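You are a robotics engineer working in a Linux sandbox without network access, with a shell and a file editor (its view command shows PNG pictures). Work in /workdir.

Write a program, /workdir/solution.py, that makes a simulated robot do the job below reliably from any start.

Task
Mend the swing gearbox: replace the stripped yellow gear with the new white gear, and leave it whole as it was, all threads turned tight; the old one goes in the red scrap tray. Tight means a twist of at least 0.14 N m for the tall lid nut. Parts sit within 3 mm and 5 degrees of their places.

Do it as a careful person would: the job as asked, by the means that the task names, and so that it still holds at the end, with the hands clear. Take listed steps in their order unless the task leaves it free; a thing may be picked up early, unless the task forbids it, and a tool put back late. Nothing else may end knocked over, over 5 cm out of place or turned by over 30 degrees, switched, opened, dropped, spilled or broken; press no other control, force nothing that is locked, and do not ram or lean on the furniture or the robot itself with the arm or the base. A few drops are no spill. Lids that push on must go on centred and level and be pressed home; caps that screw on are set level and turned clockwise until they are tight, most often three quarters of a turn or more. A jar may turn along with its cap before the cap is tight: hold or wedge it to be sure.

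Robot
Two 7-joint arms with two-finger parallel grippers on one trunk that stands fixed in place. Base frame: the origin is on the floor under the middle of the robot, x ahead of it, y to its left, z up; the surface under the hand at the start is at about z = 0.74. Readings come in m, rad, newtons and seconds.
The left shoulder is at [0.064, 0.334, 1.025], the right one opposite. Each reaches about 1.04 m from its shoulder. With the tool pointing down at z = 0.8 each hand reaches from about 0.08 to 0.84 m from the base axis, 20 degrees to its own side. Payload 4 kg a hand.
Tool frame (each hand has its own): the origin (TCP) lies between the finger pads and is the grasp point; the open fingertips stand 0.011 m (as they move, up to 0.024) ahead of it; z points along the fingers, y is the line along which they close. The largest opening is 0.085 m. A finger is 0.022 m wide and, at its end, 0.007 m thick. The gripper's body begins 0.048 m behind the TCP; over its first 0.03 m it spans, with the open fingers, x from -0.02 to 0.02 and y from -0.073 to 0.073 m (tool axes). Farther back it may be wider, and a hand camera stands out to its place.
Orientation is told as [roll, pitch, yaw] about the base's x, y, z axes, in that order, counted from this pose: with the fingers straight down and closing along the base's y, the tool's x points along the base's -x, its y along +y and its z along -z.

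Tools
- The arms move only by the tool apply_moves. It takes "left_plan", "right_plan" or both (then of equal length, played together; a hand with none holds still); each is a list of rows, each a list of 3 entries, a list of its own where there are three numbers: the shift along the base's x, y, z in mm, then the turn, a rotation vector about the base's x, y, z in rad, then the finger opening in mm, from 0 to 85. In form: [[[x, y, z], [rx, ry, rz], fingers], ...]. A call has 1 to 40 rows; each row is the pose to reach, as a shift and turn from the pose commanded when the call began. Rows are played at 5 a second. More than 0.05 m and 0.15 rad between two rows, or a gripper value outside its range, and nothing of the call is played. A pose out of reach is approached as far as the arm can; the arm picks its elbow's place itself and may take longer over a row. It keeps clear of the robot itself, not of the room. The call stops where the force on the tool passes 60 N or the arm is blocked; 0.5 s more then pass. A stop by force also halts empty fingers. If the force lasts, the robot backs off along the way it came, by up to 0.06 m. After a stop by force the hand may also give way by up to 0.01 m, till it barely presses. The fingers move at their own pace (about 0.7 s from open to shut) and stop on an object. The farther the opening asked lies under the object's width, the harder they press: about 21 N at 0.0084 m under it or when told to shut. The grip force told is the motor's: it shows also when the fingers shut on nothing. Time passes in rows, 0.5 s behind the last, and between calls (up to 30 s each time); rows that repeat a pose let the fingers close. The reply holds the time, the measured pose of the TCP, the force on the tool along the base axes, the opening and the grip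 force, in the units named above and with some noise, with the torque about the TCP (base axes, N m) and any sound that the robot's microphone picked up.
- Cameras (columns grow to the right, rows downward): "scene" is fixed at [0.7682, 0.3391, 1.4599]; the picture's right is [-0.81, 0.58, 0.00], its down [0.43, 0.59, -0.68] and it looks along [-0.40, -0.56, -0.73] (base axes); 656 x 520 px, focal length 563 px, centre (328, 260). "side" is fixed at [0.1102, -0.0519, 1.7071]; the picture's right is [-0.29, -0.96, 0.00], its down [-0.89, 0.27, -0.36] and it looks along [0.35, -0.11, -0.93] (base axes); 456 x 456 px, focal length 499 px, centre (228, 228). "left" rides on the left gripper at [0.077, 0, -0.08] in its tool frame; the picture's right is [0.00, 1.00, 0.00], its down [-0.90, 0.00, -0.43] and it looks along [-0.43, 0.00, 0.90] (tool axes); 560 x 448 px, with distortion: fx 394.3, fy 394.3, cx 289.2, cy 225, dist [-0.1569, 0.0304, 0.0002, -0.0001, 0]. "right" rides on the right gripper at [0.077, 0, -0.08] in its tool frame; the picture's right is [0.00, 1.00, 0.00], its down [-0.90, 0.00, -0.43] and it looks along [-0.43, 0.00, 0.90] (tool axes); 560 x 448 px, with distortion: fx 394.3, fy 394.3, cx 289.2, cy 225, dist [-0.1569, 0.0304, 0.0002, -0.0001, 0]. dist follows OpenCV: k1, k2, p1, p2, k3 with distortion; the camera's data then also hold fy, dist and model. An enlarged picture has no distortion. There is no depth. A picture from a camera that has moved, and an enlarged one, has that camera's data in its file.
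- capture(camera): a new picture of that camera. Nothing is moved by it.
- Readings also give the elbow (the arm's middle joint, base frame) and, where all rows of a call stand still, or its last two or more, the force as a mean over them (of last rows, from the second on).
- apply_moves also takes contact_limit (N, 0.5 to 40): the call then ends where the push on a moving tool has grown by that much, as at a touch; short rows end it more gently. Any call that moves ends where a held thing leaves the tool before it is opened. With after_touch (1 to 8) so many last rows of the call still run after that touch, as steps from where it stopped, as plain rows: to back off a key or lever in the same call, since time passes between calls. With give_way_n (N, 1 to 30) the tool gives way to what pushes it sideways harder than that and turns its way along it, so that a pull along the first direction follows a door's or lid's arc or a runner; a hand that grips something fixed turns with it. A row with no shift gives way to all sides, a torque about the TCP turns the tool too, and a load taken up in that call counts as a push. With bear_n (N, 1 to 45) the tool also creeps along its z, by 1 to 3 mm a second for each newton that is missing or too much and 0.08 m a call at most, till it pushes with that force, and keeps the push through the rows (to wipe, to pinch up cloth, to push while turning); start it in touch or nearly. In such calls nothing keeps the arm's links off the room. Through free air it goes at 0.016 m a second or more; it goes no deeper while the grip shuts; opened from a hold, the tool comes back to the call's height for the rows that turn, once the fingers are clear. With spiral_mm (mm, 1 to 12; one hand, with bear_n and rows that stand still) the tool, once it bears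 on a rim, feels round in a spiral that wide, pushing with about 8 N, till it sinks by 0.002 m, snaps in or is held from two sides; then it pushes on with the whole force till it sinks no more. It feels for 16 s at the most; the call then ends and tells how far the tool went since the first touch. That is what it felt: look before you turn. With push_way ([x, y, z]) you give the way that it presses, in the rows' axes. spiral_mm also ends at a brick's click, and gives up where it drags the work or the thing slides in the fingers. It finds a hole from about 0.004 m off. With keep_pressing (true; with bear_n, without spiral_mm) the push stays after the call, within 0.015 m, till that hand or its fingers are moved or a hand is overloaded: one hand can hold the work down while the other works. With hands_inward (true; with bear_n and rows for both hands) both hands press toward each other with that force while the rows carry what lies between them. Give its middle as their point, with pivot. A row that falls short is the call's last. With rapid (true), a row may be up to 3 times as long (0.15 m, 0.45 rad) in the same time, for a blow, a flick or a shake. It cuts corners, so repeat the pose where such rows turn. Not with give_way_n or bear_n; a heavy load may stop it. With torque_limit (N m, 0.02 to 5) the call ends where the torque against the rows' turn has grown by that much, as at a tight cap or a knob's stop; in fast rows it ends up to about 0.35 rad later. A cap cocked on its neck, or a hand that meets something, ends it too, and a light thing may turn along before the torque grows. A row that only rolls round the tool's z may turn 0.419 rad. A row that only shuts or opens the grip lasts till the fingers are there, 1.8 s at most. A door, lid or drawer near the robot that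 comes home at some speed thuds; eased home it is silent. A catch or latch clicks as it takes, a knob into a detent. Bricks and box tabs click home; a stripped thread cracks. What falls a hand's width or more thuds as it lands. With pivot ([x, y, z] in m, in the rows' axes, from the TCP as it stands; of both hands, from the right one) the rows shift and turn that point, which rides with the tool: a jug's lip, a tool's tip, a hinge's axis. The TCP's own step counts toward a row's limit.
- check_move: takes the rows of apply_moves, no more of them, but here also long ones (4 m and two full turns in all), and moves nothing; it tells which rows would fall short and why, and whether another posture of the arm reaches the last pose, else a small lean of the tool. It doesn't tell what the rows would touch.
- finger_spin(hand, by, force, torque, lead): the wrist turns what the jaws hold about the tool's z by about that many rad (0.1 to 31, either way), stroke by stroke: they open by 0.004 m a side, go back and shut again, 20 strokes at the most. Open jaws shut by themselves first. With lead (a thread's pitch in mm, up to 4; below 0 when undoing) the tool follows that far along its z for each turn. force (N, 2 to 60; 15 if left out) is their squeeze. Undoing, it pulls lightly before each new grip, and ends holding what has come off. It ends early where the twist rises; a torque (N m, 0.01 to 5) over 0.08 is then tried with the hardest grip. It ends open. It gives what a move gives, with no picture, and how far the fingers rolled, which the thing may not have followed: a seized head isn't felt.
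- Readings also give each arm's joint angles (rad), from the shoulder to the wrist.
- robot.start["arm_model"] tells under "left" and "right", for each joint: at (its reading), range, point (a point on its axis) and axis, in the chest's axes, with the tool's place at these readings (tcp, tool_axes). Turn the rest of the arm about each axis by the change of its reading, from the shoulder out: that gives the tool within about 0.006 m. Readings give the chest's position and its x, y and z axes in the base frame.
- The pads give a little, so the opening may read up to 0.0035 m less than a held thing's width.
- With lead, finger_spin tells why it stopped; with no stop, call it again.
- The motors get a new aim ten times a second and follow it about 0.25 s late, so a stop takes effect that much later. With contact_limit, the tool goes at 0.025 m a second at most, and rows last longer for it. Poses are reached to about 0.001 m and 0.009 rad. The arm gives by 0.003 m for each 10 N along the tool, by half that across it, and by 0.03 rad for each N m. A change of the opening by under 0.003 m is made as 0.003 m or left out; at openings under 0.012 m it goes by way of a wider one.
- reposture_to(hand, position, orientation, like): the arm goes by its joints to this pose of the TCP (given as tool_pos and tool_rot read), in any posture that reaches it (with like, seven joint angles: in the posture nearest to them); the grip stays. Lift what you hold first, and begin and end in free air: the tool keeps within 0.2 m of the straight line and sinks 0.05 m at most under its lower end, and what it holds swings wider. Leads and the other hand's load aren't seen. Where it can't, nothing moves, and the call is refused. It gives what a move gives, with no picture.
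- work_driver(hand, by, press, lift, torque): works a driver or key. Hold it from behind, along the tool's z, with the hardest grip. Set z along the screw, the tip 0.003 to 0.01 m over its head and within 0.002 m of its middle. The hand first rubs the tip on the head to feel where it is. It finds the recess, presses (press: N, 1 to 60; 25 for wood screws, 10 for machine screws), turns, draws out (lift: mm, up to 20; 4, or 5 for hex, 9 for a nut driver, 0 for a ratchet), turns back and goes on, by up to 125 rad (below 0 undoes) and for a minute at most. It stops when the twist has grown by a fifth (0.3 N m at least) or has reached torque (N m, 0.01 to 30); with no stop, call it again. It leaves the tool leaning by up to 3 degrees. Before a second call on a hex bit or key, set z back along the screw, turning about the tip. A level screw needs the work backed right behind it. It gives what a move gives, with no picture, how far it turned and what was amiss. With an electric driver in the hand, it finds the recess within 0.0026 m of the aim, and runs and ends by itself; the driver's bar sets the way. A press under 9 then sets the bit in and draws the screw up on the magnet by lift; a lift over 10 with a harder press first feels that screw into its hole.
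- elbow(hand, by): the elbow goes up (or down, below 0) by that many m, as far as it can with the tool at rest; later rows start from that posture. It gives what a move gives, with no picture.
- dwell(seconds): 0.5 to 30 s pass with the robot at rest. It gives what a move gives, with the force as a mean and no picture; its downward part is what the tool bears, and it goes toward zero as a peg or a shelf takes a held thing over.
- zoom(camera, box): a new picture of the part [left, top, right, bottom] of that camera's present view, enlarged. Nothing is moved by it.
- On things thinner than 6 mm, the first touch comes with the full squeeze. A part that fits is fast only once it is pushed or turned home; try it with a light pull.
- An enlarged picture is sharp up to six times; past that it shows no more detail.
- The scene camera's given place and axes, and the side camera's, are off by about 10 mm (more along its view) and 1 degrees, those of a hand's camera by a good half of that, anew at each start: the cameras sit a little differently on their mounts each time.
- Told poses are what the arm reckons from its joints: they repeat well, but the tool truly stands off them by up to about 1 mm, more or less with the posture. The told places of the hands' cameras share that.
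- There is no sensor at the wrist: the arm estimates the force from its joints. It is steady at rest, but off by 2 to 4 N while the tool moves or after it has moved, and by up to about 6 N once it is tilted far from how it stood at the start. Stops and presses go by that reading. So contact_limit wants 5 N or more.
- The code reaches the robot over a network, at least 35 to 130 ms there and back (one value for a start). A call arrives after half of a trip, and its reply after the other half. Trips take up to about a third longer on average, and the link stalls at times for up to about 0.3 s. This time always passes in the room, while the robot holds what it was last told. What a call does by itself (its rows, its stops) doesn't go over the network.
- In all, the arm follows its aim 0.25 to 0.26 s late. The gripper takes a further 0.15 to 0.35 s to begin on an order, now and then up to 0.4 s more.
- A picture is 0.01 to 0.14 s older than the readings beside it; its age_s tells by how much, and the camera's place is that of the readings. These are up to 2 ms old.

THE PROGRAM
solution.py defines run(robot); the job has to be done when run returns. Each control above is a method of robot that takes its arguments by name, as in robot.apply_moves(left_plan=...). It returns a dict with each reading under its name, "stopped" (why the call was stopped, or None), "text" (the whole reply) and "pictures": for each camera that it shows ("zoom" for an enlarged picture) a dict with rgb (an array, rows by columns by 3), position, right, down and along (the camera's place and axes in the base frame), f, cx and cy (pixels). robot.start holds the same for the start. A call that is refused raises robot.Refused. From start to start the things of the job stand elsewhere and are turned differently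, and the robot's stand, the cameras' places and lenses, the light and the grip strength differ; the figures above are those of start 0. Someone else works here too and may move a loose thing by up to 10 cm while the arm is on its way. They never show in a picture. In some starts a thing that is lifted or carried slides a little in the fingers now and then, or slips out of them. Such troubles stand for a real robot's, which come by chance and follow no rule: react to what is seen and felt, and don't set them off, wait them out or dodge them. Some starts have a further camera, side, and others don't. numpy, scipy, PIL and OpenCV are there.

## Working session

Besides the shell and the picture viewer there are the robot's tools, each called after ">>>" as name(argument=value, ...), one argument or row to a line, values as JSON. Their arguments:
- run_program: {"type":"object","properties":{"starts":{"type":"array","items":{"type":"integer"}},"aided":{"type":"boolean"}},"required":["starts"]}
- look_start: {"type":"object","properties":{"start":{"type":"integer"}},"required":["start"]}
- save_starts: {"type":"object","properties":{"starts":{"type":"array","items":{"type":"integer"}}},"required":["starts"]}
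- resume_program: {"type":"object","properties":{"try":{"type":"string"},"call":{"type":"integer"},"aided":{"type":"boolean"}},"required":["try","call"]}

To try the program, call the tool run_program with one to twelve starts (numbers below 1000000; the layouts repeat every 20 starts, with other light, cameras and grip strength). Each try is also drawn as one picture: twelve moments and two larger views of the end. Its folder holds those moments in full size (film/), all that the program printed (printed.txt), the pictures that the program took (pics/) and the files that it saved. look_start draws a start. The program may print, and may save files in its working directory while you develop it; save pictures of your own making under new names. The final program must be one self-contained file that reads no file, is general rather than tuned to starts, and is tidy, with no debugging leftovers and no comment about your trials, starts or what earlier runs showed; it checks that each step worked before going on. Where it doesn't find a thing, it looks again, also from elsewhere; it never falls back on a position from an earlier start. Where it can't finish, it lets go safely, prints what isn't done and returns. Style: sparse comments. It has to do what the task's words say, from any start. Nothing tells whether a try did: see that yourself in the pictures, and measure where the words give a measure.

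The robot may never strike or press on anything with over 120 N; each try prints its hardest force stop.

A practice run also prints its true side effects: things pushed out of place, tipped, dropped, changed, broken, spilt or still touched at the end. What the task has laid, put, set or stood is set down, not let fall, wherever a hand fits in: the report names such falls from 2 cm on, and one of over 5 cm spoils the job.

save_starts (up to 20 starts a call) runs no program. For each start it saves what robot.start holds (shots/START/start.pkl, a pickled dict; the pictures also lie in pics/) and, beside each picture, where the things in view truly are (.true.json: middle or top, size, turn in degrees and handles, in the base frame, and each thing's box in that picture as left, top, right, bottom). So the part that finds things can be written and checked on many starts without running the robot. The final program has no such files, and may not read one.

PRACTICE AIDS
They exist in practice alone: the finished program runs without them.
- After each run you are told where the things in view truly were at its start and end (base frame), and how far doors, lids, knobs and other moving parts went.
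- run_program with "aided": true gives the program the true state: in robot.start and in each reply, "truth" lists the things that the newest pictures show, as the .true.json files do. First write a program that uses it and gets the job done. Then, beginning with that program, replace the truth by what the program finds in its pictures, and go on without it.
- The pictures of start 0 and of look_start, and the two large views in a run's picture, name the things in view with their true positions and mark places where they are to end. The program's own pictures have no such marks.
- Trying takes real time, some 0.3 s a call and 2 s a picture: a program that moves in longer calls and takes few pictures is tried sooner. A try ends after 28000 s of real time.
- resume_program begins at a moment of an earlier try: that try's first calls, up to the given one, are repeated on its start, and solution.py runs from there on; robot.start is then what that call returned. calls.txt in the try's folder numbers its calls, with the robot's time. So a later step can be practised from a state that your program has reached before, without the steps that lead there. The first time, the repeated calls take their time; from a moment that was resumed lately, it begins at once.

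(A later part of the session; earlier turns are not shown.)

```bash
cd /workdir && wc -l src/*.py dev/*.py && cat src/a_core.py
```

```text
  331 src/a_core.py
   95 src/b_models.py
  108 src/c_find.py
  123 src/d_hand.py
  355 src/e_job.py
   76 src/z_dev.py
   63 dev/ds.py
   13 dev/mont.py
    8 dev/show.py
   18 dev/t1.py
    9 dev/t10.py
   14 dev/t11.py
   16 dev/t12.py
   17 dev/t13.py
   15 dev/t14.py
   29 dev/t15.py
    6 dev/t16.py
   25 dev/t2.py
   15 dev/t3.py
   22 dev/t4.py
   37 dev/t5.py
   53 dev/t6.py
   20 dev/t7.py
   23 dev/t8.py
    9 dev/t9.py
   15 dev/truth.py
  120 dev/vis.py
   20 dev/vw.py
   75 dev/x_drop.py
   83 dev/xlib.py
 1813 total
"""Replace the stripped gear of the swing gearbox with the right arm and its hand camera.

Lengths are in mm, poses are 4 x 4 matrices in the base frame.
"""
from collections import namedtuple

import cv2
import numpy as np
from scipy.optimize import least_squares
from scipy.spatial.transform import Rotation

PI = np.pi
UP = np.array([0.0, 0.0, 1.0])


class Trouble(Exception):
    """A step did not work and could not be put right."""


# ---------------------------------------------------------------- poses

def pose(place=(0, 0, 0), turn=(0, 0, 0)):
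    T = np.eye(4)
    T[:3, :3] = Rotation.from_rotvec(turn).as_matrix()
    T[:3, 3] = place
    return T


def spun(angle):
    return pose(turn=UP * angle)


def raised(T, height):
    return pose(UP * height) @ T


def placed(T, place):
    return pose(np.asarray(place) - T[:3, 3]) @ T


def inverse(T):
    return np.linalg.inv(T)


def mapped(T, points):
    return np.asarray(points, float) @ T[:3, :3].T + T[:3, 3]


def rotvec(T):
    return Rotation.from_matrix(T[:3, :3]).as_rotvec()


def heading(T):
    return np.arctan2(T[1, 0] - T[0, 1], T[0, 0] + T[1, 1])


def lean(T):
    return np.arccos(np.clip(T[2, 2], -1, 1))


def gap(A, B):
    return np.linalg.norm(A[:3, 3] - B[:3, 3])


def wrap(angle, period=2 * PI):
    return (angle + period / 2) % period - period / 2


def level(angle):
    return np.array([np.cos(angle), np.sin(angle), 0.0])


# ---------------------------------------------------------------- shapes

# Styles: 'sharp' shows all edges, 'round' rims and silhouettes, 'line' a flat outline, 'mask' only hides.
Prism = namedtuple('Prism', 'corners z0 z1 style')


def disc(radius, z0, z1, x=0.0, y=0.0, style='round', sides=32):
    angles = np.arange(sides) * 2 * PI / sides
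    return Prism(np.c_[np.cos(angles), np.sin(angles)] * radius + [x, y], z0, z1, style)


def ring(radius, z, x=0.0, y=0.0):
    return disc(radius, z, z, x, y, 'line')


def block(x0, x1, y0, y1, z0, z1, style='sharp'):
    return Prism(np.array([[x0, y0], [x1, y0], [x1, y1], [x0, y1]], float), z0, z1, style)


def shifted(prisms, x, y, z):
    return [Prism(p.corners + [x, y], p.z0 + z, p.z1 + z, p.style) for p in prisms]


class Shape:
    """A union of convex prisms along z, sampled along its edges."""

    def __init__(self, prisms, step=1.0):
        self.prisms, self.hulls, rows = prisms, [], []

        def sample(a, b, faces=np.zeros(6)):
            length = np.linalg.norm(b - a)
            count = max(1, int(length / step + 0.37))
            rows.extend(np.r_[a + (b - a) * (i + 0.5) / count, (b - a) / length, faces] for i in range(count))

        for corners, z0, z1, style in prisms:
            sides = np.roll(corners, -1, axis=0) - corners
            normals = np.c_[sides[:, 1], -sides[:, 0], np.zeros(len(sides))] / np.hypot(*sides.T)[:, None]
            if style != 'line':
                self.hulls.append((np.vstack([normals, UP, -UP]), np.r_[(normals[:, :2] * corners).sum(1), z1, -z0]))
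            for i, corner in enumerate(corners if style != 'mask' else []):
                for z in {z0, z1}:
                    sample(np.r_[corner, z], np.r_[corner + sides[i], z])
                if style != 'line':
                    sample(np.r_[corner, z0], np.r_[corner, z1], np.r_[normals[i - 1], normals[i]] * (style == 'round'))
        self.points, self.tangents, self.before, self.after = np.split(np.reshape(rows, (-1, 12)), 4, axis=1)

    def hides(self, points, eye):
        hidden = np.zeros(len(points), bool)
        for normals, offsets in self.hulls:
            outside = points @ normals.T - offsets + 0.15
            rate = (eye - points) @ normals.T + 1e-9
            crossing = -outside / rate
            hidden |= np.where(rate < 0, crossing, 0).max(1).clip(0) < np.where(rate > 0, crossing, 1).min(1).clip(None, 1)
        return hidden

    def distance(self, points):
        return min((points @ normals.T - offsets).max(1).min(initial=np.inf) for normals, offsets in self.hulls)

    def seen_from(self, eye):
        sight = eye - self.points
        index = np.flatnonzero((sight * self.before).sum(1) * (sight * self.after).sum(1) <= 0)
        return index[~self.hides(self.points[index], eye)]


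def tip_reach(opening):
    """How far the fingertips stand ahead of the TCP."""
    return np.interp(opening, [0, 20, 40, 62, 85], [24.3, 23.5, 21.5, 17.5, 11.0])


def paired(boxes, style):
    return [block(-x, x, *sorted((side * y0, side * y1)), z0, z1, style)
            for x, y0, y1, z0, z1 in boxes for side in (-1, 1)]


def finger_mask(opening):
    half, tip = opening / 2, -tip_reach(opening)
    return Shape(paired([(12, half - 0.3, half + 9, tip - 1, tip + 42), (15, half + 5, half + 16, tip + 6, tip + 42),
                         (21, half - 4, half + 45, tip + 36, 70)], 'mask'))


def gripper(opening):
    """The room that the gripper takes on its way in along its axis."""
    half, tip = opening / 2, -tip_reach(opening)
    fingers = paired([(11, half, half + 7.5, tip, 50), (14, half + 5, half + 15, tip + 16, 50),
                      (20, half, min(half + 42, 73), tip + 38, 78)], 'sharp')
    return Shape(fingers + [block(-55, 55, -70, 70, 70, 200), block(-115, -20, -35, 35, 50, 200)], 5)


# ---------------------------------------------------------------- pictures

def told_camera(picture):
    u, _, vt = np.linalg.svd(np.array([picture['right'], picture['down'], picture['along']]).T)
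    T = pose(np.array(picture['position']) * 1000)
    T[:3, :3] = u @ vt
    return T


class View:
    """A picture of the hand camera. `fix` is the error of the camera's mount, `screens` what hides the scene."""

    def __init__(self, picture, fix, screens=()):
        self.rgb = np.asarray(picture['rgb'], np.float32)
        self.smooth = cv2.GaussianBlur(self.rgb, (0, 0), 0.8)
        self.focal, self.centre = picture['f'], np.array([picture['cx'], picture['cy']])
        self.lens = np.array(picture.get('dist', np.zeros(5)), float)
        self.told, self.fix, self.screens = told_camera(picture), fix, list(screens)

    @property
    def camera(self):
        return self.told @ self.fix

    @property
    def eye(self):
        return self.camera[:3, 3]

    def pixels(self, local):
        x, y = (local[..., :2] / local[..., 2:].clip(1)).clip(-1.5, 1.5).T
        k1, k2, p1, p2, k3 = self.lens
        r2 = x * x + y * y
        gain = 1 + r2 * (k1 + r2 * (k2 + r2 * k3))
        return self.centre + self.focal * np.array([x * gain + 2 * p1 * x * y + p2 * (r2 + 2 * x * x),
                                                    y * gain + p1 * (r2 + 2 * y * y) + 2 * p2 * x * y]).T

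    def project(self, points):
        return self.pixels(mapped(inverse(self.camera), points))

    def inside(self, uv):
        return ((uv > 4) & (uv < np.array(self.rgb.shape[1::-1]) - 5)).all(-1)

    def clear(self, points, others=()):
        free = self.inside(self.project(points))
        for shape, T in self.screens + list(others):
            index, back = np.flatnonzero(free), inverse(T)
            free[index] = ~shape.hides(mapped(back, points[index]), mapped(back, self.eye))
        return free

    def scale(self, point):
        return self.focal / np.linalg.norm(point - self.eye)

    def onto(self, points, z):
        """Where the lines of sight through these points meet the level z."""
        return self.eye + (points - self.eye) * (z - self.eye[2]) / (points[..., 2:] - self.eye[2])

    def read(self, uv, image=None):
        uv = uv.astype(np.float32)
        return cv2.remap(self.smooth if image is None else image, uv[..., 0], uv[..., 1], cv2.INTER_CUBIC,
                         borderMode=cv2.BORDER_REPLICATE)

    def plan(self, centre, cells, cell):
        """The picture redrawn on a level grid round `centre`, the grid, and where it is in view."""
        steps = np.arange(-cells, cells + 1) * cell
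        grid = centre + np.dstack([*np.meshgrid(steps, steps), np.zeros((len(steps),) * 2)])
        uv = self.project(grid)
        image = cv2.GaussianBlur(self.rgb, (0, 0), max(0.6, 0.5 * cell * self.scale(centre)))
        return self.read(uv, image), grid, self.inside(uv)

    def edges(self, shape, T, others=()):
        """Visible edge points in the shape's frame, with their pixels and normals in the picture."""
        index = shape.seen_from(mapped(inverse(T), self.eye))
        index = index[self.clear(mapped(T, shape.points[index]), others)]
        points = shape.points[index]
        uv = self.project(mapped(T, points))
        along = self.project(mapped(T, points + 0.1 * shape.tangents[index])) - uv
        return points, uv, along[:, ::-1] * [1, -1] / (np.hypot(*along.T)[:, None] + 1e-9)

    def nearest_edges(self, uv, normals, reach):
        """Offsets along the normals to the likeliest edges, and their contrast."""
        steps = np.arange(-reach - 1, reach + 1.01, 0.5)
        lines = uv[:, None] + steps[:, None] * normals[:, None]
        along = normals[:, None, ::-1] * [1.2, -1.2]
        profile = (self.read(lines - along) + self.read(lines) + self.read(lines + along)) / 3
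        slope = np.linalg.norm(profile[:, 2:] - profile[:, :-2], axis=2)
        low, mid, high, steps = slope[:, :-2], slope[:, 1:-1], slope[:, 2:], steps[2:-2]
        peaks = (mid >= low) & (mid > high)
        best = np.arange(len(uv)), np.argmax(peaks * np.sqrt(mid) * np.exp(-1.4 * (steps / reach) ** 2), axis=1)
        curve = np.minimum(low[best] - 2 * mid[best] + high[best], -1e-6)
        return steps[best[1]] + 0.25 * np.clip((low[best] - high[best]) / curve, -1, 1), mid[best] * peaks[best]


def directions(image, floor=3.0):
    """Edge direction at doubled angle, near unit length wherever there is a distinct edge."""
    gx, gy = (np.atleast_3d(cv2.Sobel(image, cv2.CV_32F, *order, scale=1 / 8)) for order in ((1, 0), (0, 1)))
    xx, yy, xy = (gx * gx).sum(2), (gy * gy).sum(2), (gx * gy).sum(2)
    return np.dstack([xx - yy, 2 * xy]) / (xx + yy + floor ** 2 + 3 * np.median(xx + yy))[..., None]


def doubled(normals):
    angle = 2 * np.arctan2(normals[:, 1], normals[:, 0])
    return np.c_[np.cos(angle), np.sin(angle)].astype(np.float32)


def scan(shape, poses, views, reach, cell, tint=None):
    """Slide each pose sideways by up to `reach` to where its edges match best; best poses first."""
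    centre = np.mean([mapped(T, shape.points.mean(0)) for T in poses], axis=0)
    slide = int(reach / cell)
    scores = np.zeros((len(poses), 2 * slide + 1, 2 * slide + 1), np.float32)
    for view in views:
        outlines = []
        for T in poses:
            index = shape.seen_from(mapped(inverse(T), view.eye))
            points = view.onto(mapped(T, shape.points[index]), centre[2])
            along = view.onto(mapped(T, shape.points[index] + 0.1 * shape.tangents[index]), centre[2]) - points
            outlines.append((np.rint((points - centre)[:, :2] / cell).astype(int), -doubled(along)))
        half = max(np.abs(cells).max() for cells, _ in outlines)
        image, _, seen = view.plan(centre, half + slide, cell)
        field = cv2.GaussianBlur(directions(tint(image) if tint else image) * seen[..., None], (0, 0), 0.8)
        for score, (cells, weights) in zip(scores, outlines):
            template = np.zeros((2 * half + 1, 2 * half + 1, 2), np.float32)
            np.add.at(template, tuple(cells.T[::-1] + half), weights / len(cells))
            score += cv2.matchTemplate(field, template, cv2.TM_CCORR)
    found = []
    for i in np.argsort(-scores.max((1, 2))):
        row, column = np.unravel_index(scores[i].argmax(), scores[i].shape)
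        found.append(pose(np.array([column - slide, row - slide, 0]) * cell) @ poses[i])
    return found


Match = namedtuple('Match', 'pose score')
NO_MATCH = Match(None, 0.0)


def fit(shape, start, views, slack, reaches=(2, 1.2, 0.8, 0.5, 0.4), others=(), axes=np.eye(4), mount_slack=None):
    """Refine a pose on the edges in the views; the score is the share of edges that were found.

    `slack` tells how far the pose may stray along and about `axes` (in the shape's frame). With
    `mount_slack` the views' common mount error is refined too.
    """
    spread = np.r_[slack, () if mount_slack is None else mount_slack]
    x, first_fix, tiny = np.zeros(len(spread)), views[0].fix, 1e-4
    nudges = [pose(step[:3], step[3:]) for step in np.eye(6) * tiny]
    T, back = start, inverse(axes)
    for reach in np.repeat(reaches, 2):
        system, pull, found, total = np.diag(spread ** -2.0), -x / spread ** 2, 0.0, 0
        for view in views:
            points, uv, normals = view.edges(shape, T, others)
            if len(points) < 8:
                continue
            scale = view.scale(mapped(T, points.mean(0)))
            span = max(2.0, reach * scale)
            offsets, contrast = view.nearest_edges(uv, normals, span)
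            distinct = np.clip((contrast - 3) / 6, 0, 1)
            weights = distinct / (1 + (offsets / (0.35 * span)) ** 2) ** 2
            chain = inverse(view.camera) @ T
            chains = [chain @ axes @ N @ back for N in nudges] + [inverse(N) @ chain for N in nudges[:len(x) - 6]]
            J = np.array([((view.pixels(mapped(C, points)) - uv) * normals).sum(1) for C in chains]) / tiny
            weighted = J * weights * 40 / len(points) / (0.15 * span) ** 2
            system += weighted @ J.T
            pull += weighted @ offsets
            found += (distinct * (np.abs(offsets) < 0.4 * span)).sum()
            total += len(points)
        x += np.linalg.solve(system, pull)
        T = start @ axes @ pose(x[:3], x[3:6]) @ back
        for view in views if len(x) > 6 else ():
            view.fix = first_fix @ pose(x[6:9], x[9:])
    return Match(T, found / max(total, 0.1 * len(shape.points), 1))


def best(matches):
    return max(matches, key=lambda match: match.score, default=NO_MATCH)
```

```bash
cd /workdir && cat src/b_models.py src/c_find.py
```

```text
# ---------------------------------------------------------------- the things of the job
# A part's origin is the middle of its underside, the gearbox's is the foot of its shaft's axis.

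TABLE = 740.0
TOOTH = 2 * PI / 22
PITCH = 0.8
STUDS = (42.0, -56.0)
SHAFT_TOP, STUD_TOP, BOARD_TOP, PEG_TOP = 110.8, 73.5, 12.0, 20.0
PEG_PLACES = ((62, 42), (62, -42), (-62, 34), (-62, -34), (62, 0))

FLANK = np.array([[14.88, -1.5], [17.15, -0.65], [17.15, 0.65], [14.88, 1.5]])
TEETH = Prism(np.vstack([FLANK @ spun(k * TOOTH)[:2, :2].T for k in range(22)]), 8, 8, 'line')
GEAR = Shape([TEETH, disc(15, 0, 8, style='mask'), disc(7.5, 8, 20), ring(3.19, 20)], 1.5)
KNOB = Shape([disc(5.5, 0, 13.5), disc(9.75, 13.5, 24.8)])
NUT = Shape([disc(5.47, 0.6, 28.5), disc(10, 28.5, 39, style='mask'), disc(9, 39, 40.3, style='mask'), ring(9.2, 40.5)])
SPRING = Shape([disc(6.12, 3.3, 13.3), ring(4.22, 13.5)])
LID = Shape([block(-22.9, 22.9, -44, 29.8, 0, 30), disc(9, 30, 36.9), ring(3.65, 36.9)]
            + [prism for y in STUDS for prism in (disc(7.1, 0, 3, 0, y, sides=16), ring(3, 3, 0, y))], 2)

STAND = [block(-36, 133.9, -71.9, 78, 0, 7.9), block(-23, 23, -44, 30, 8, 58, 'mask'),
         block(42, 140, -24, 62, 8, 112, 'mask'), block(20, 50, 6, 30, 55, 85, 'mask')]
GEARBOX = Shape([STAND[0], *STAND[2:], block(-23, 23, -44, 30, 8, 49, 'mask'), disc(3.05, 58, SHAFT_TOP),
                 block(-23, 23, -44, 30, 58.4, 58.4, 'line'), block(-20.3, 20.3, -41.3, 27.3, 58.4, 58.4, 'line'),
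                 block(-23, -20.4, -44, 30, 48, 58.3, 'mask'), block(20.4, 23, -44, 30, 48, 58.3, 'mask'),
                 block(-23, 23, -44, -41.4, 48, 58.3, 'mask'), block(-23, 23, 27.4, 30, 48, 58.3, 'mask'),
                 block(-6, 6, 30, 48.4, 50, 58), block(-6, 6, -63, -44, 50, 58), disc(7, 52, 70, 0, -27.3, 'mask')]
                + [disc(2.47, 58, STUD_TOP, 0, y, sides=16) for y in STUDS], 2)
WHOLE_GEARBOX = Shape(STAND + shifted(LID.prisms[:2], 0, 0, 58) + shifted(KNOB.prisms, 0, 0, 99)
                      + [prism for y in STUDS for prism in (*shifted(NUT.prisms, 0, y, 62), disc(6.5, 8, 61, 0, y, 'mask'))], 2.5)
PEGS = Shape([disc(2.0 if x > 0 else 2.26, BOARD_TOP, PEG_TOP, x, y, sides=16) for x, y in PEG_PLACES])
BOARD = Shape([block(-94.9, 94.9, -64.9, 64.9, 1.1, BOARD_TOP)] + PEGS.prisms, 4)
TRAY = Shape([block(-65, 65, -50, 50, 28, 28, 'line'), block(-65, 65, -50, 50, 0, 4, 'mask')]
             + [block(*side, 0, 28, 'mask')
                for side in ((-65, -62, -50, 50), (62, 65, -50, 50), (-65, 65, -50, -47), (-65, 65, 47, 50))], 3)


def blue(rgb):
    return rgb[..., 2] - rgb[..., 0]


def white(rgb):
    return 2 * rgb.min(-1) - rgb.max(-1)


def yellow(rgb):
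    return rgb[..., 1] - rgb[..., 2]


def red(rgb):
    return 255 * (rgb[..., 0] - rgb[..., 1]) / (rgb[..., 0] + 10)


class Thing:
    def __init__(self, name, shape):
        self.name, self.shape = name, shape
        self.support, self.local = None, None

    @property
    def pose(self):
        return self.support.pose @ self.local if self.support else self.local

    def is_at(self, T):
        self.local = inverse(self.support.pose) @ T if self.support else T

    def lay(self, support, T):
        self.support = support
        self.is_at(T)


class Part(Thing):
    """A part that gets handled.

    `hold` is where the TCP grips it and `flat` the hand's heading there, `period` the turn after which
    it looks the same, `leanings` the tilts and heights of its middle with which it may lie.
    """

    def __init__(self, name, shape, tint, hold, width, opening, period=None, flat=0.0, leanings=()):
        super().__init__(name, shape)
        self.tint, self.hold, self.width, self.opening, self.flat = tint, np.array(hold, float), width, opening, flat
        self.period = period or PI / 8
        self.turns = np.arange(0, period, 0.072) if period else [0.0]
        self.spin_slack = 0.05 if period else 1e-4
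        self.height = round(shape.points[:, 2].max())
        self.leanings = [(0.0, self.height / 2), *leanings]
        self.seat = self.place = None

    @property
    def middle(self):
        return mapped(self.pose, UP * self.height / 2)


# Where a part goes: on what, how, over a post of which height, and with which heading of the hand.
Place = namedtuple('Place', 'support local post yaw')


# ---------------------------------------------------------------- finding things

def ground(view, z=TABLE):
    """Where the middle of the picture meets the level z."""
    return view.onto(view.eye + view.camera[:3, 2], z)


def spots(views, tint, radius, z, others=()):
    """Places at the level z where a patch of about this radius stands out all round in a tint, strongest first."""
    found, cell = [], radius / 5
    around = np.rint([8 * level(k * PI / 8)[:2] for k in range(16)]).astype(int)
    for view in views:
        image, grid, seen = view.plan(ground(view, z), int(0.75 * (view.eye[2] - z) / cell), cell)
        surround = cv2.GaussianBlur(tint(image), (0, 0), 0.8)
        surround = np.percentile([np.roll(surround, shift, (0, 1)) for shift in around], 80, axis=0)
        patches = (cv2.GaussianBlur(tint(image), (0, 0), 2.2) - surround).astype(np.float32) * seen
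        peaks = (patches == cv2.dilate(patches, np.ones((11, 11)))) & (patches > 5)
        free = view.clear(grid[peaks], others)
        found += zip(patches[peaks][free], grid[peaks][free])
    places = []
    for _, place in sorted(found, key=lambda spot: -spot[0]):
        if all(np.linalg.norm(place - known) > 2 * radius for known in places):
            places.append(place)
    return places


def share_seen(shape, T, view):
    return view.clear(mapped(T, shape.points)).mean()


def find_gearbox(views):
    matches = []
    for view in views:
        for place in spots([view], blue, 10, TABLE + 124)[:2]:
            poses = [pose(place - UP * 124) @ spun(k * PI / 36) for k in range(72)]
            T = scan(WHOLE_GEARBOX, poses, [view], 12, 2)[0]
            T, score = fit(WHOLE_GEARBOX, T, [view], [8, 8, 12, 0.02, 0.02, 0.05], (4, 2.5, 1.5))
            matches.append(Match(T, score * share_seen(WHOLE_GEARBOX, T, view)))
    return best(matches)


def find_oblong(shape, views, shades, others):
    """Find a flat oblong thing on the table whose redness lies between the two `shades`."""
    matches = []
    for view in views:
        poses = [pose(ground(view)) @ spun(k * PI / 36) for k in range(36)]
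        for T in scan(shape, poses, [view], 260, 4, red)[:6]:
            middle = mapped(T, [(x, y, 6) for x in (-35, 0, 35) for y in (-25, 0, 25)])
            shade = np.median(red(view.read(view.project(middle)[None])))
            if shades[0] < shade < shades[1] and view.clear(middle, others).mean() > 0.6:
                T, score = fit(shape, T, [view], [6, 6, 1, 0.003, 0.003, 0.06], (5, 3, 1.5), others)
                matches.append(Match(T, score * share_seen(shape, T, view)))
    return best(matches)


def calibrate(views, rough):
    """Find the error of the camera's mount, and the gearbox's pose, from views all round the gearbox."""
    sightings = []
    for view in views:
        view.fix = np.eye(4)
        ahead = mapped(rough, UP * 90) - view.eye
        poses = [pose(ahead * push / np.linalg.norm(ahead)) @ rough @ spun(turn)
                 for push in (-16, -8, 0, 8, 16) for turn in (-0.04, 0, 0.04)]
        T, score = best(fit(WHOLE_GEARBOX, T, [view], [8, 8, 12, 0.02, 0.02, 0.05], (4, 2.5, 1.5, 0.8))
                        for T in scan(WHOLE_GEARBOX, poses, [view], 36, 1.5)[:2])
        if score > 0.5:
            sightings.append((view, T))
    if len(sightings) < 4:
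        return NO_MATCH
    marks = WHOLE_GEARBOX.points[::25]

    def misfit(x):
        fix, T = pose(x[:3], x[3:6]), rough @ pose(x[6:9], x[9:])
        errors = [view.pixels(mapped(inverse(view.told @ fix) @ T, marks)) - view.project(mapped(seen, marks))
                  for view, seen in sightings]
        return np.r_[np.ravel(errors), x / [6, 6, 10, 0.015, 0.015, 0.015, 20, 20, 2, 0.003, 0.003, 0.1]]

    x = least_squares(misfit, np.zeros(12), loss='soft_l1', x_scale=[1, 1, 1, 0.01, 0.01, 0.01] * 2).x
    for view in views:
        view.fix = pose(x[:3], x[3:6])
    return fit(WHOLE_GEARBOX, rough @ pose([x[6], x[7], 0], UP * x[11]), views, [3, 3, 1, 0.003, 0.003, 0.02],
               (2, 1.2, 0.8, 0.5), mount_slack=[3, 3, 3, 0.01, 0.01, 0.01])


def find_part(part, point, views, surfaces, others):
    """Find a loose part near a point, in any way that it may lie on the surfaces' levels."""
    middle, matches = pose(UP * part.height / 2), []
    for z in surfaces:
        for tilt, height in part.leanings:
            slant = 0.1 if 0 < tilt < 3 else 1e-3
            poses = [pose(views[0].onto(point, z + height), level(k * PI / 10) * tilt) @ spun(turn) @ inverse(middle)
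                     for k in range(20 if 0 < tilt < 3 else 1) for turn in part.turns]
            matches += [fit(part.shape, T, views, [2, 2, 2, slant, slant, 0.05], (2.2, 1.5, 1, 0.6, 0.4), others, middle)
                        for T in scan(part.shape, poses, views, 18, 0.6)[:3]]
    return best(matches)


def follow(shape, T, views, others, reach):
    """Measure anew a thing that stands on the table and may have been shifted by up to `reach`."""
    slack = [2, 2, 0.05, 1e-4, 1e-4, 0.02]
    match = fit(shape, T, views, slack, (2, 1.2, 0.8, 0.5), others)
    if match.score > 0.5:
        return match
    poses = scan(shape, [T @ spun(turn) for turn in np.arange(-6, 7) * 0.03], views[:1], reach, 1.5)
    moved = best(fit(shape, T, views, slack, (2, 1.2, 0.8, 0.5), others) for T in poses[:2])
    return moved if moved.score > 1.25 * match.score else match
```

```bash
cd /workdir && cat src/d_hand.py
```

```text
# ---------------------------------------------------------------- the arm

CAMERA, SIGHT = np.array([-77.0, 0.0, 80.0]), np.array([0.43, 0.0, -0.903])
LOWEST_YAW = 0.45
INWARD_POSTURE = [1.2, 0.25, 0.8, 1.7, 0.15, 1.45, -2.0]


class Dropped(Exception):
    """The part has left the fingers."""


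def viewpoint(point, yaw, tilt, distance, roll=0.0):
    """The pose of the hand from which its camera looks straight at a point."""
    T = spun(yaw) @ pose(turn=[0, tilt, 0]) @ pose(turn=[roll, 0, 0])
    return placed(T, point - mapped(T, CAMERA + SIGHT * distance))


def wrist_yaw(T):
    """The heading as an angle within the wrist's range."""
    return (heading(T) - LOWEST_YAW) % (2 * PI) + LOWEST_YAW


class Hand:
    """The right gripper. Its frame is the tool's, turned so that z points up when the fingers point down."""

    def __init__(self, robot):
        self.robot, self.fix, self.mounts, self.opening, self.held = robot, np.eye(4), [], 85.0, None
        self.note(robot.start)
        self.aim = self.pose

    def note(self, reply):
        self.pose = pose(np.array(reply['right_tool_pos']) * 1000, Rotation.from_euler('xyz', reply['right_tool_rot']).as_rotvec())
        self.width = reply['right_grip_width'] * 1000
        self.wrist = reply['right_joint angles'][6]
        self.text = reply['text']
        self.stopped = reply['stopped'] or ('out of reach' if 'out of reach' in self.text else '')

    def path(self, targets, step):
        poses, A, middle = [], self.aim, self.wrist + 3.3
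        yaw = middle + wrap(heading(A) - middle)
        for B in targets:
            a = np.r_[A[:3, 3], yaw, rotvec(spun(-yaw) @ A)]
            yaw = yaw + wrap(heading(B) - yaw) if abs(wrap(heading(B) - yaw)) < 0.1 else wrist_yaw(B)
            b = np.r_[B[:3, 3], yaw, rotvec(spun(-yaw) @ B)]
            count = int(max(gap(A, B) / step, (abs(b[3] - a[3]) + np.linalg.norm((b - a)[4:])) / 0.148)) + 1
            poses += [pose(x[:3], UP * x[3]) @ pose(turn=x[4:]) for x in np.linspace(a, b, count + 1)[1:]]
            A = B
        return poses

    def rows(self, poses):
        rows, turn = [], np.zeros(3)
        for T in poses:
            short = rotvec(T @ inverse(self.aim))
            long = short * (1 - 2 * PI / (np.linalg.norm(short) + 1e-12))
            turn = min(short, long, key=lambda way: np.linalg.norm(way - turn))
            rows.append([(T - self.aim)[:3, 3].tolist(), turn.tolist(), float(self.opening)])
        return rows

    def move(self, *targets, step=40, rest=0, **options):
        """Go through the targets in rows of `step` mm; tells whether nothing stopped the hand."""
        poses = self.path(targets, step)
        poses += poses[-1:] * rest
        for first in range(0, len(poses), 40):
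            start, played = self.aim, poses[first:first + 40]
            self.note(self.robot.apply_moves(right_plan=self.rows(played), **options))
            self.aim = self.pose if self.stopped or 'bear_n' in options else played[-1]
            if 'as was asked' in self.stopped and 'contact_limit' in options:
                way = (played[-1] - start)[:3, 3]
                share = (self.pose - start)[:3, 3] @ way / (way @ way + 1e-9)
                self.aim = placed(min(played, key=lambda T: gap(T, self.pose)), start[:3, 3] + share * way)
            if self.held and self.width < self.held.width - 5:
                raise Dropped()
            if self.stopped:
                return False
        return True

    def fingers(self, opening):
        self.opening = opening
        self.move(self.aim, rest=1)

    def press(self, force, spiral):
        self.move(self.aim, rest=2, bear_n=force, spiral_mm=spiral)

    def twist(self, torque):
        """Turn on clockwise what is between the fingers; tells whether it took that torque."""
        self.note(self.robot.finger_spin(hand='right', by=2.0, force=20, torque=torque, lead=PITCH))
        self.aim, self.opening = self.pose, self.width
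        return 'torque' in self.stopped

    def reposture(self, T):
        orientation = Rotation.from_matrix(T[:3, :3]).as_euler('xyz').tolist()
        self.note(self.robot.reposture_to(hand='right', position=(T[:3, 3] / 1000).tolist(), orientation=orientation,
                                          like=INWARD_POSTURE))
        self.aim = self.pose

    def view(self, reply):
        picture = next(iter(reply['pictures'].values()))
        told = told_camera(picture)
        if 'zoom' not in reply['pictures']:
            self.mounts.append(inverse(self.pose) @ told)
            self.pose = told @ inverse(np.mean(self.mounts, axis=0))
        return View(picture, self.fix, [(finger_mask(self.width), self.pose)])

    def look(self, *points, margin=22):
        """A picture, and an enlarged one of the given points."""
        wide = self.view(self.robot.capture(camera='right'))
        lag = inverse(self.aim) @ self.pose
        self.aim = self.aim @ pose(0.5 * lag[:3, 3], 0.3 * rotvec(lag))
        if not points:
            return [wide]
        uv, size = wide.project(np.array(points)), np.array(wide.rgb.shape[1::-1])
        half = size * np.clip(((np.ptp(uv, axis=0) / 2 + margin * wide.scale(points[0])) / size).max(), 0.1, 0.45)
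        centre = np.clip((uv.min(0) + uv.max(0)) / 2, half, size - half)
        box = np.r_[centre - half, centre + half].astype(int).tolist()
        return [wide, self.view(self.robot.zoom(camera='right', box=box))]


def park_left_arm(robot):
    shift = np.array([280.0, 500.0, 1130.0]) - np.array(robot.start['left_tool_pos']) * 1000
    steps = np.linspace(0, shift, int(np.linalg.norm(shift) / 45) + 2)[1:]
    robot.apply_moves(left_plan=[[step.tolist(), [0, 0, 0], 85] for step in steps])
```

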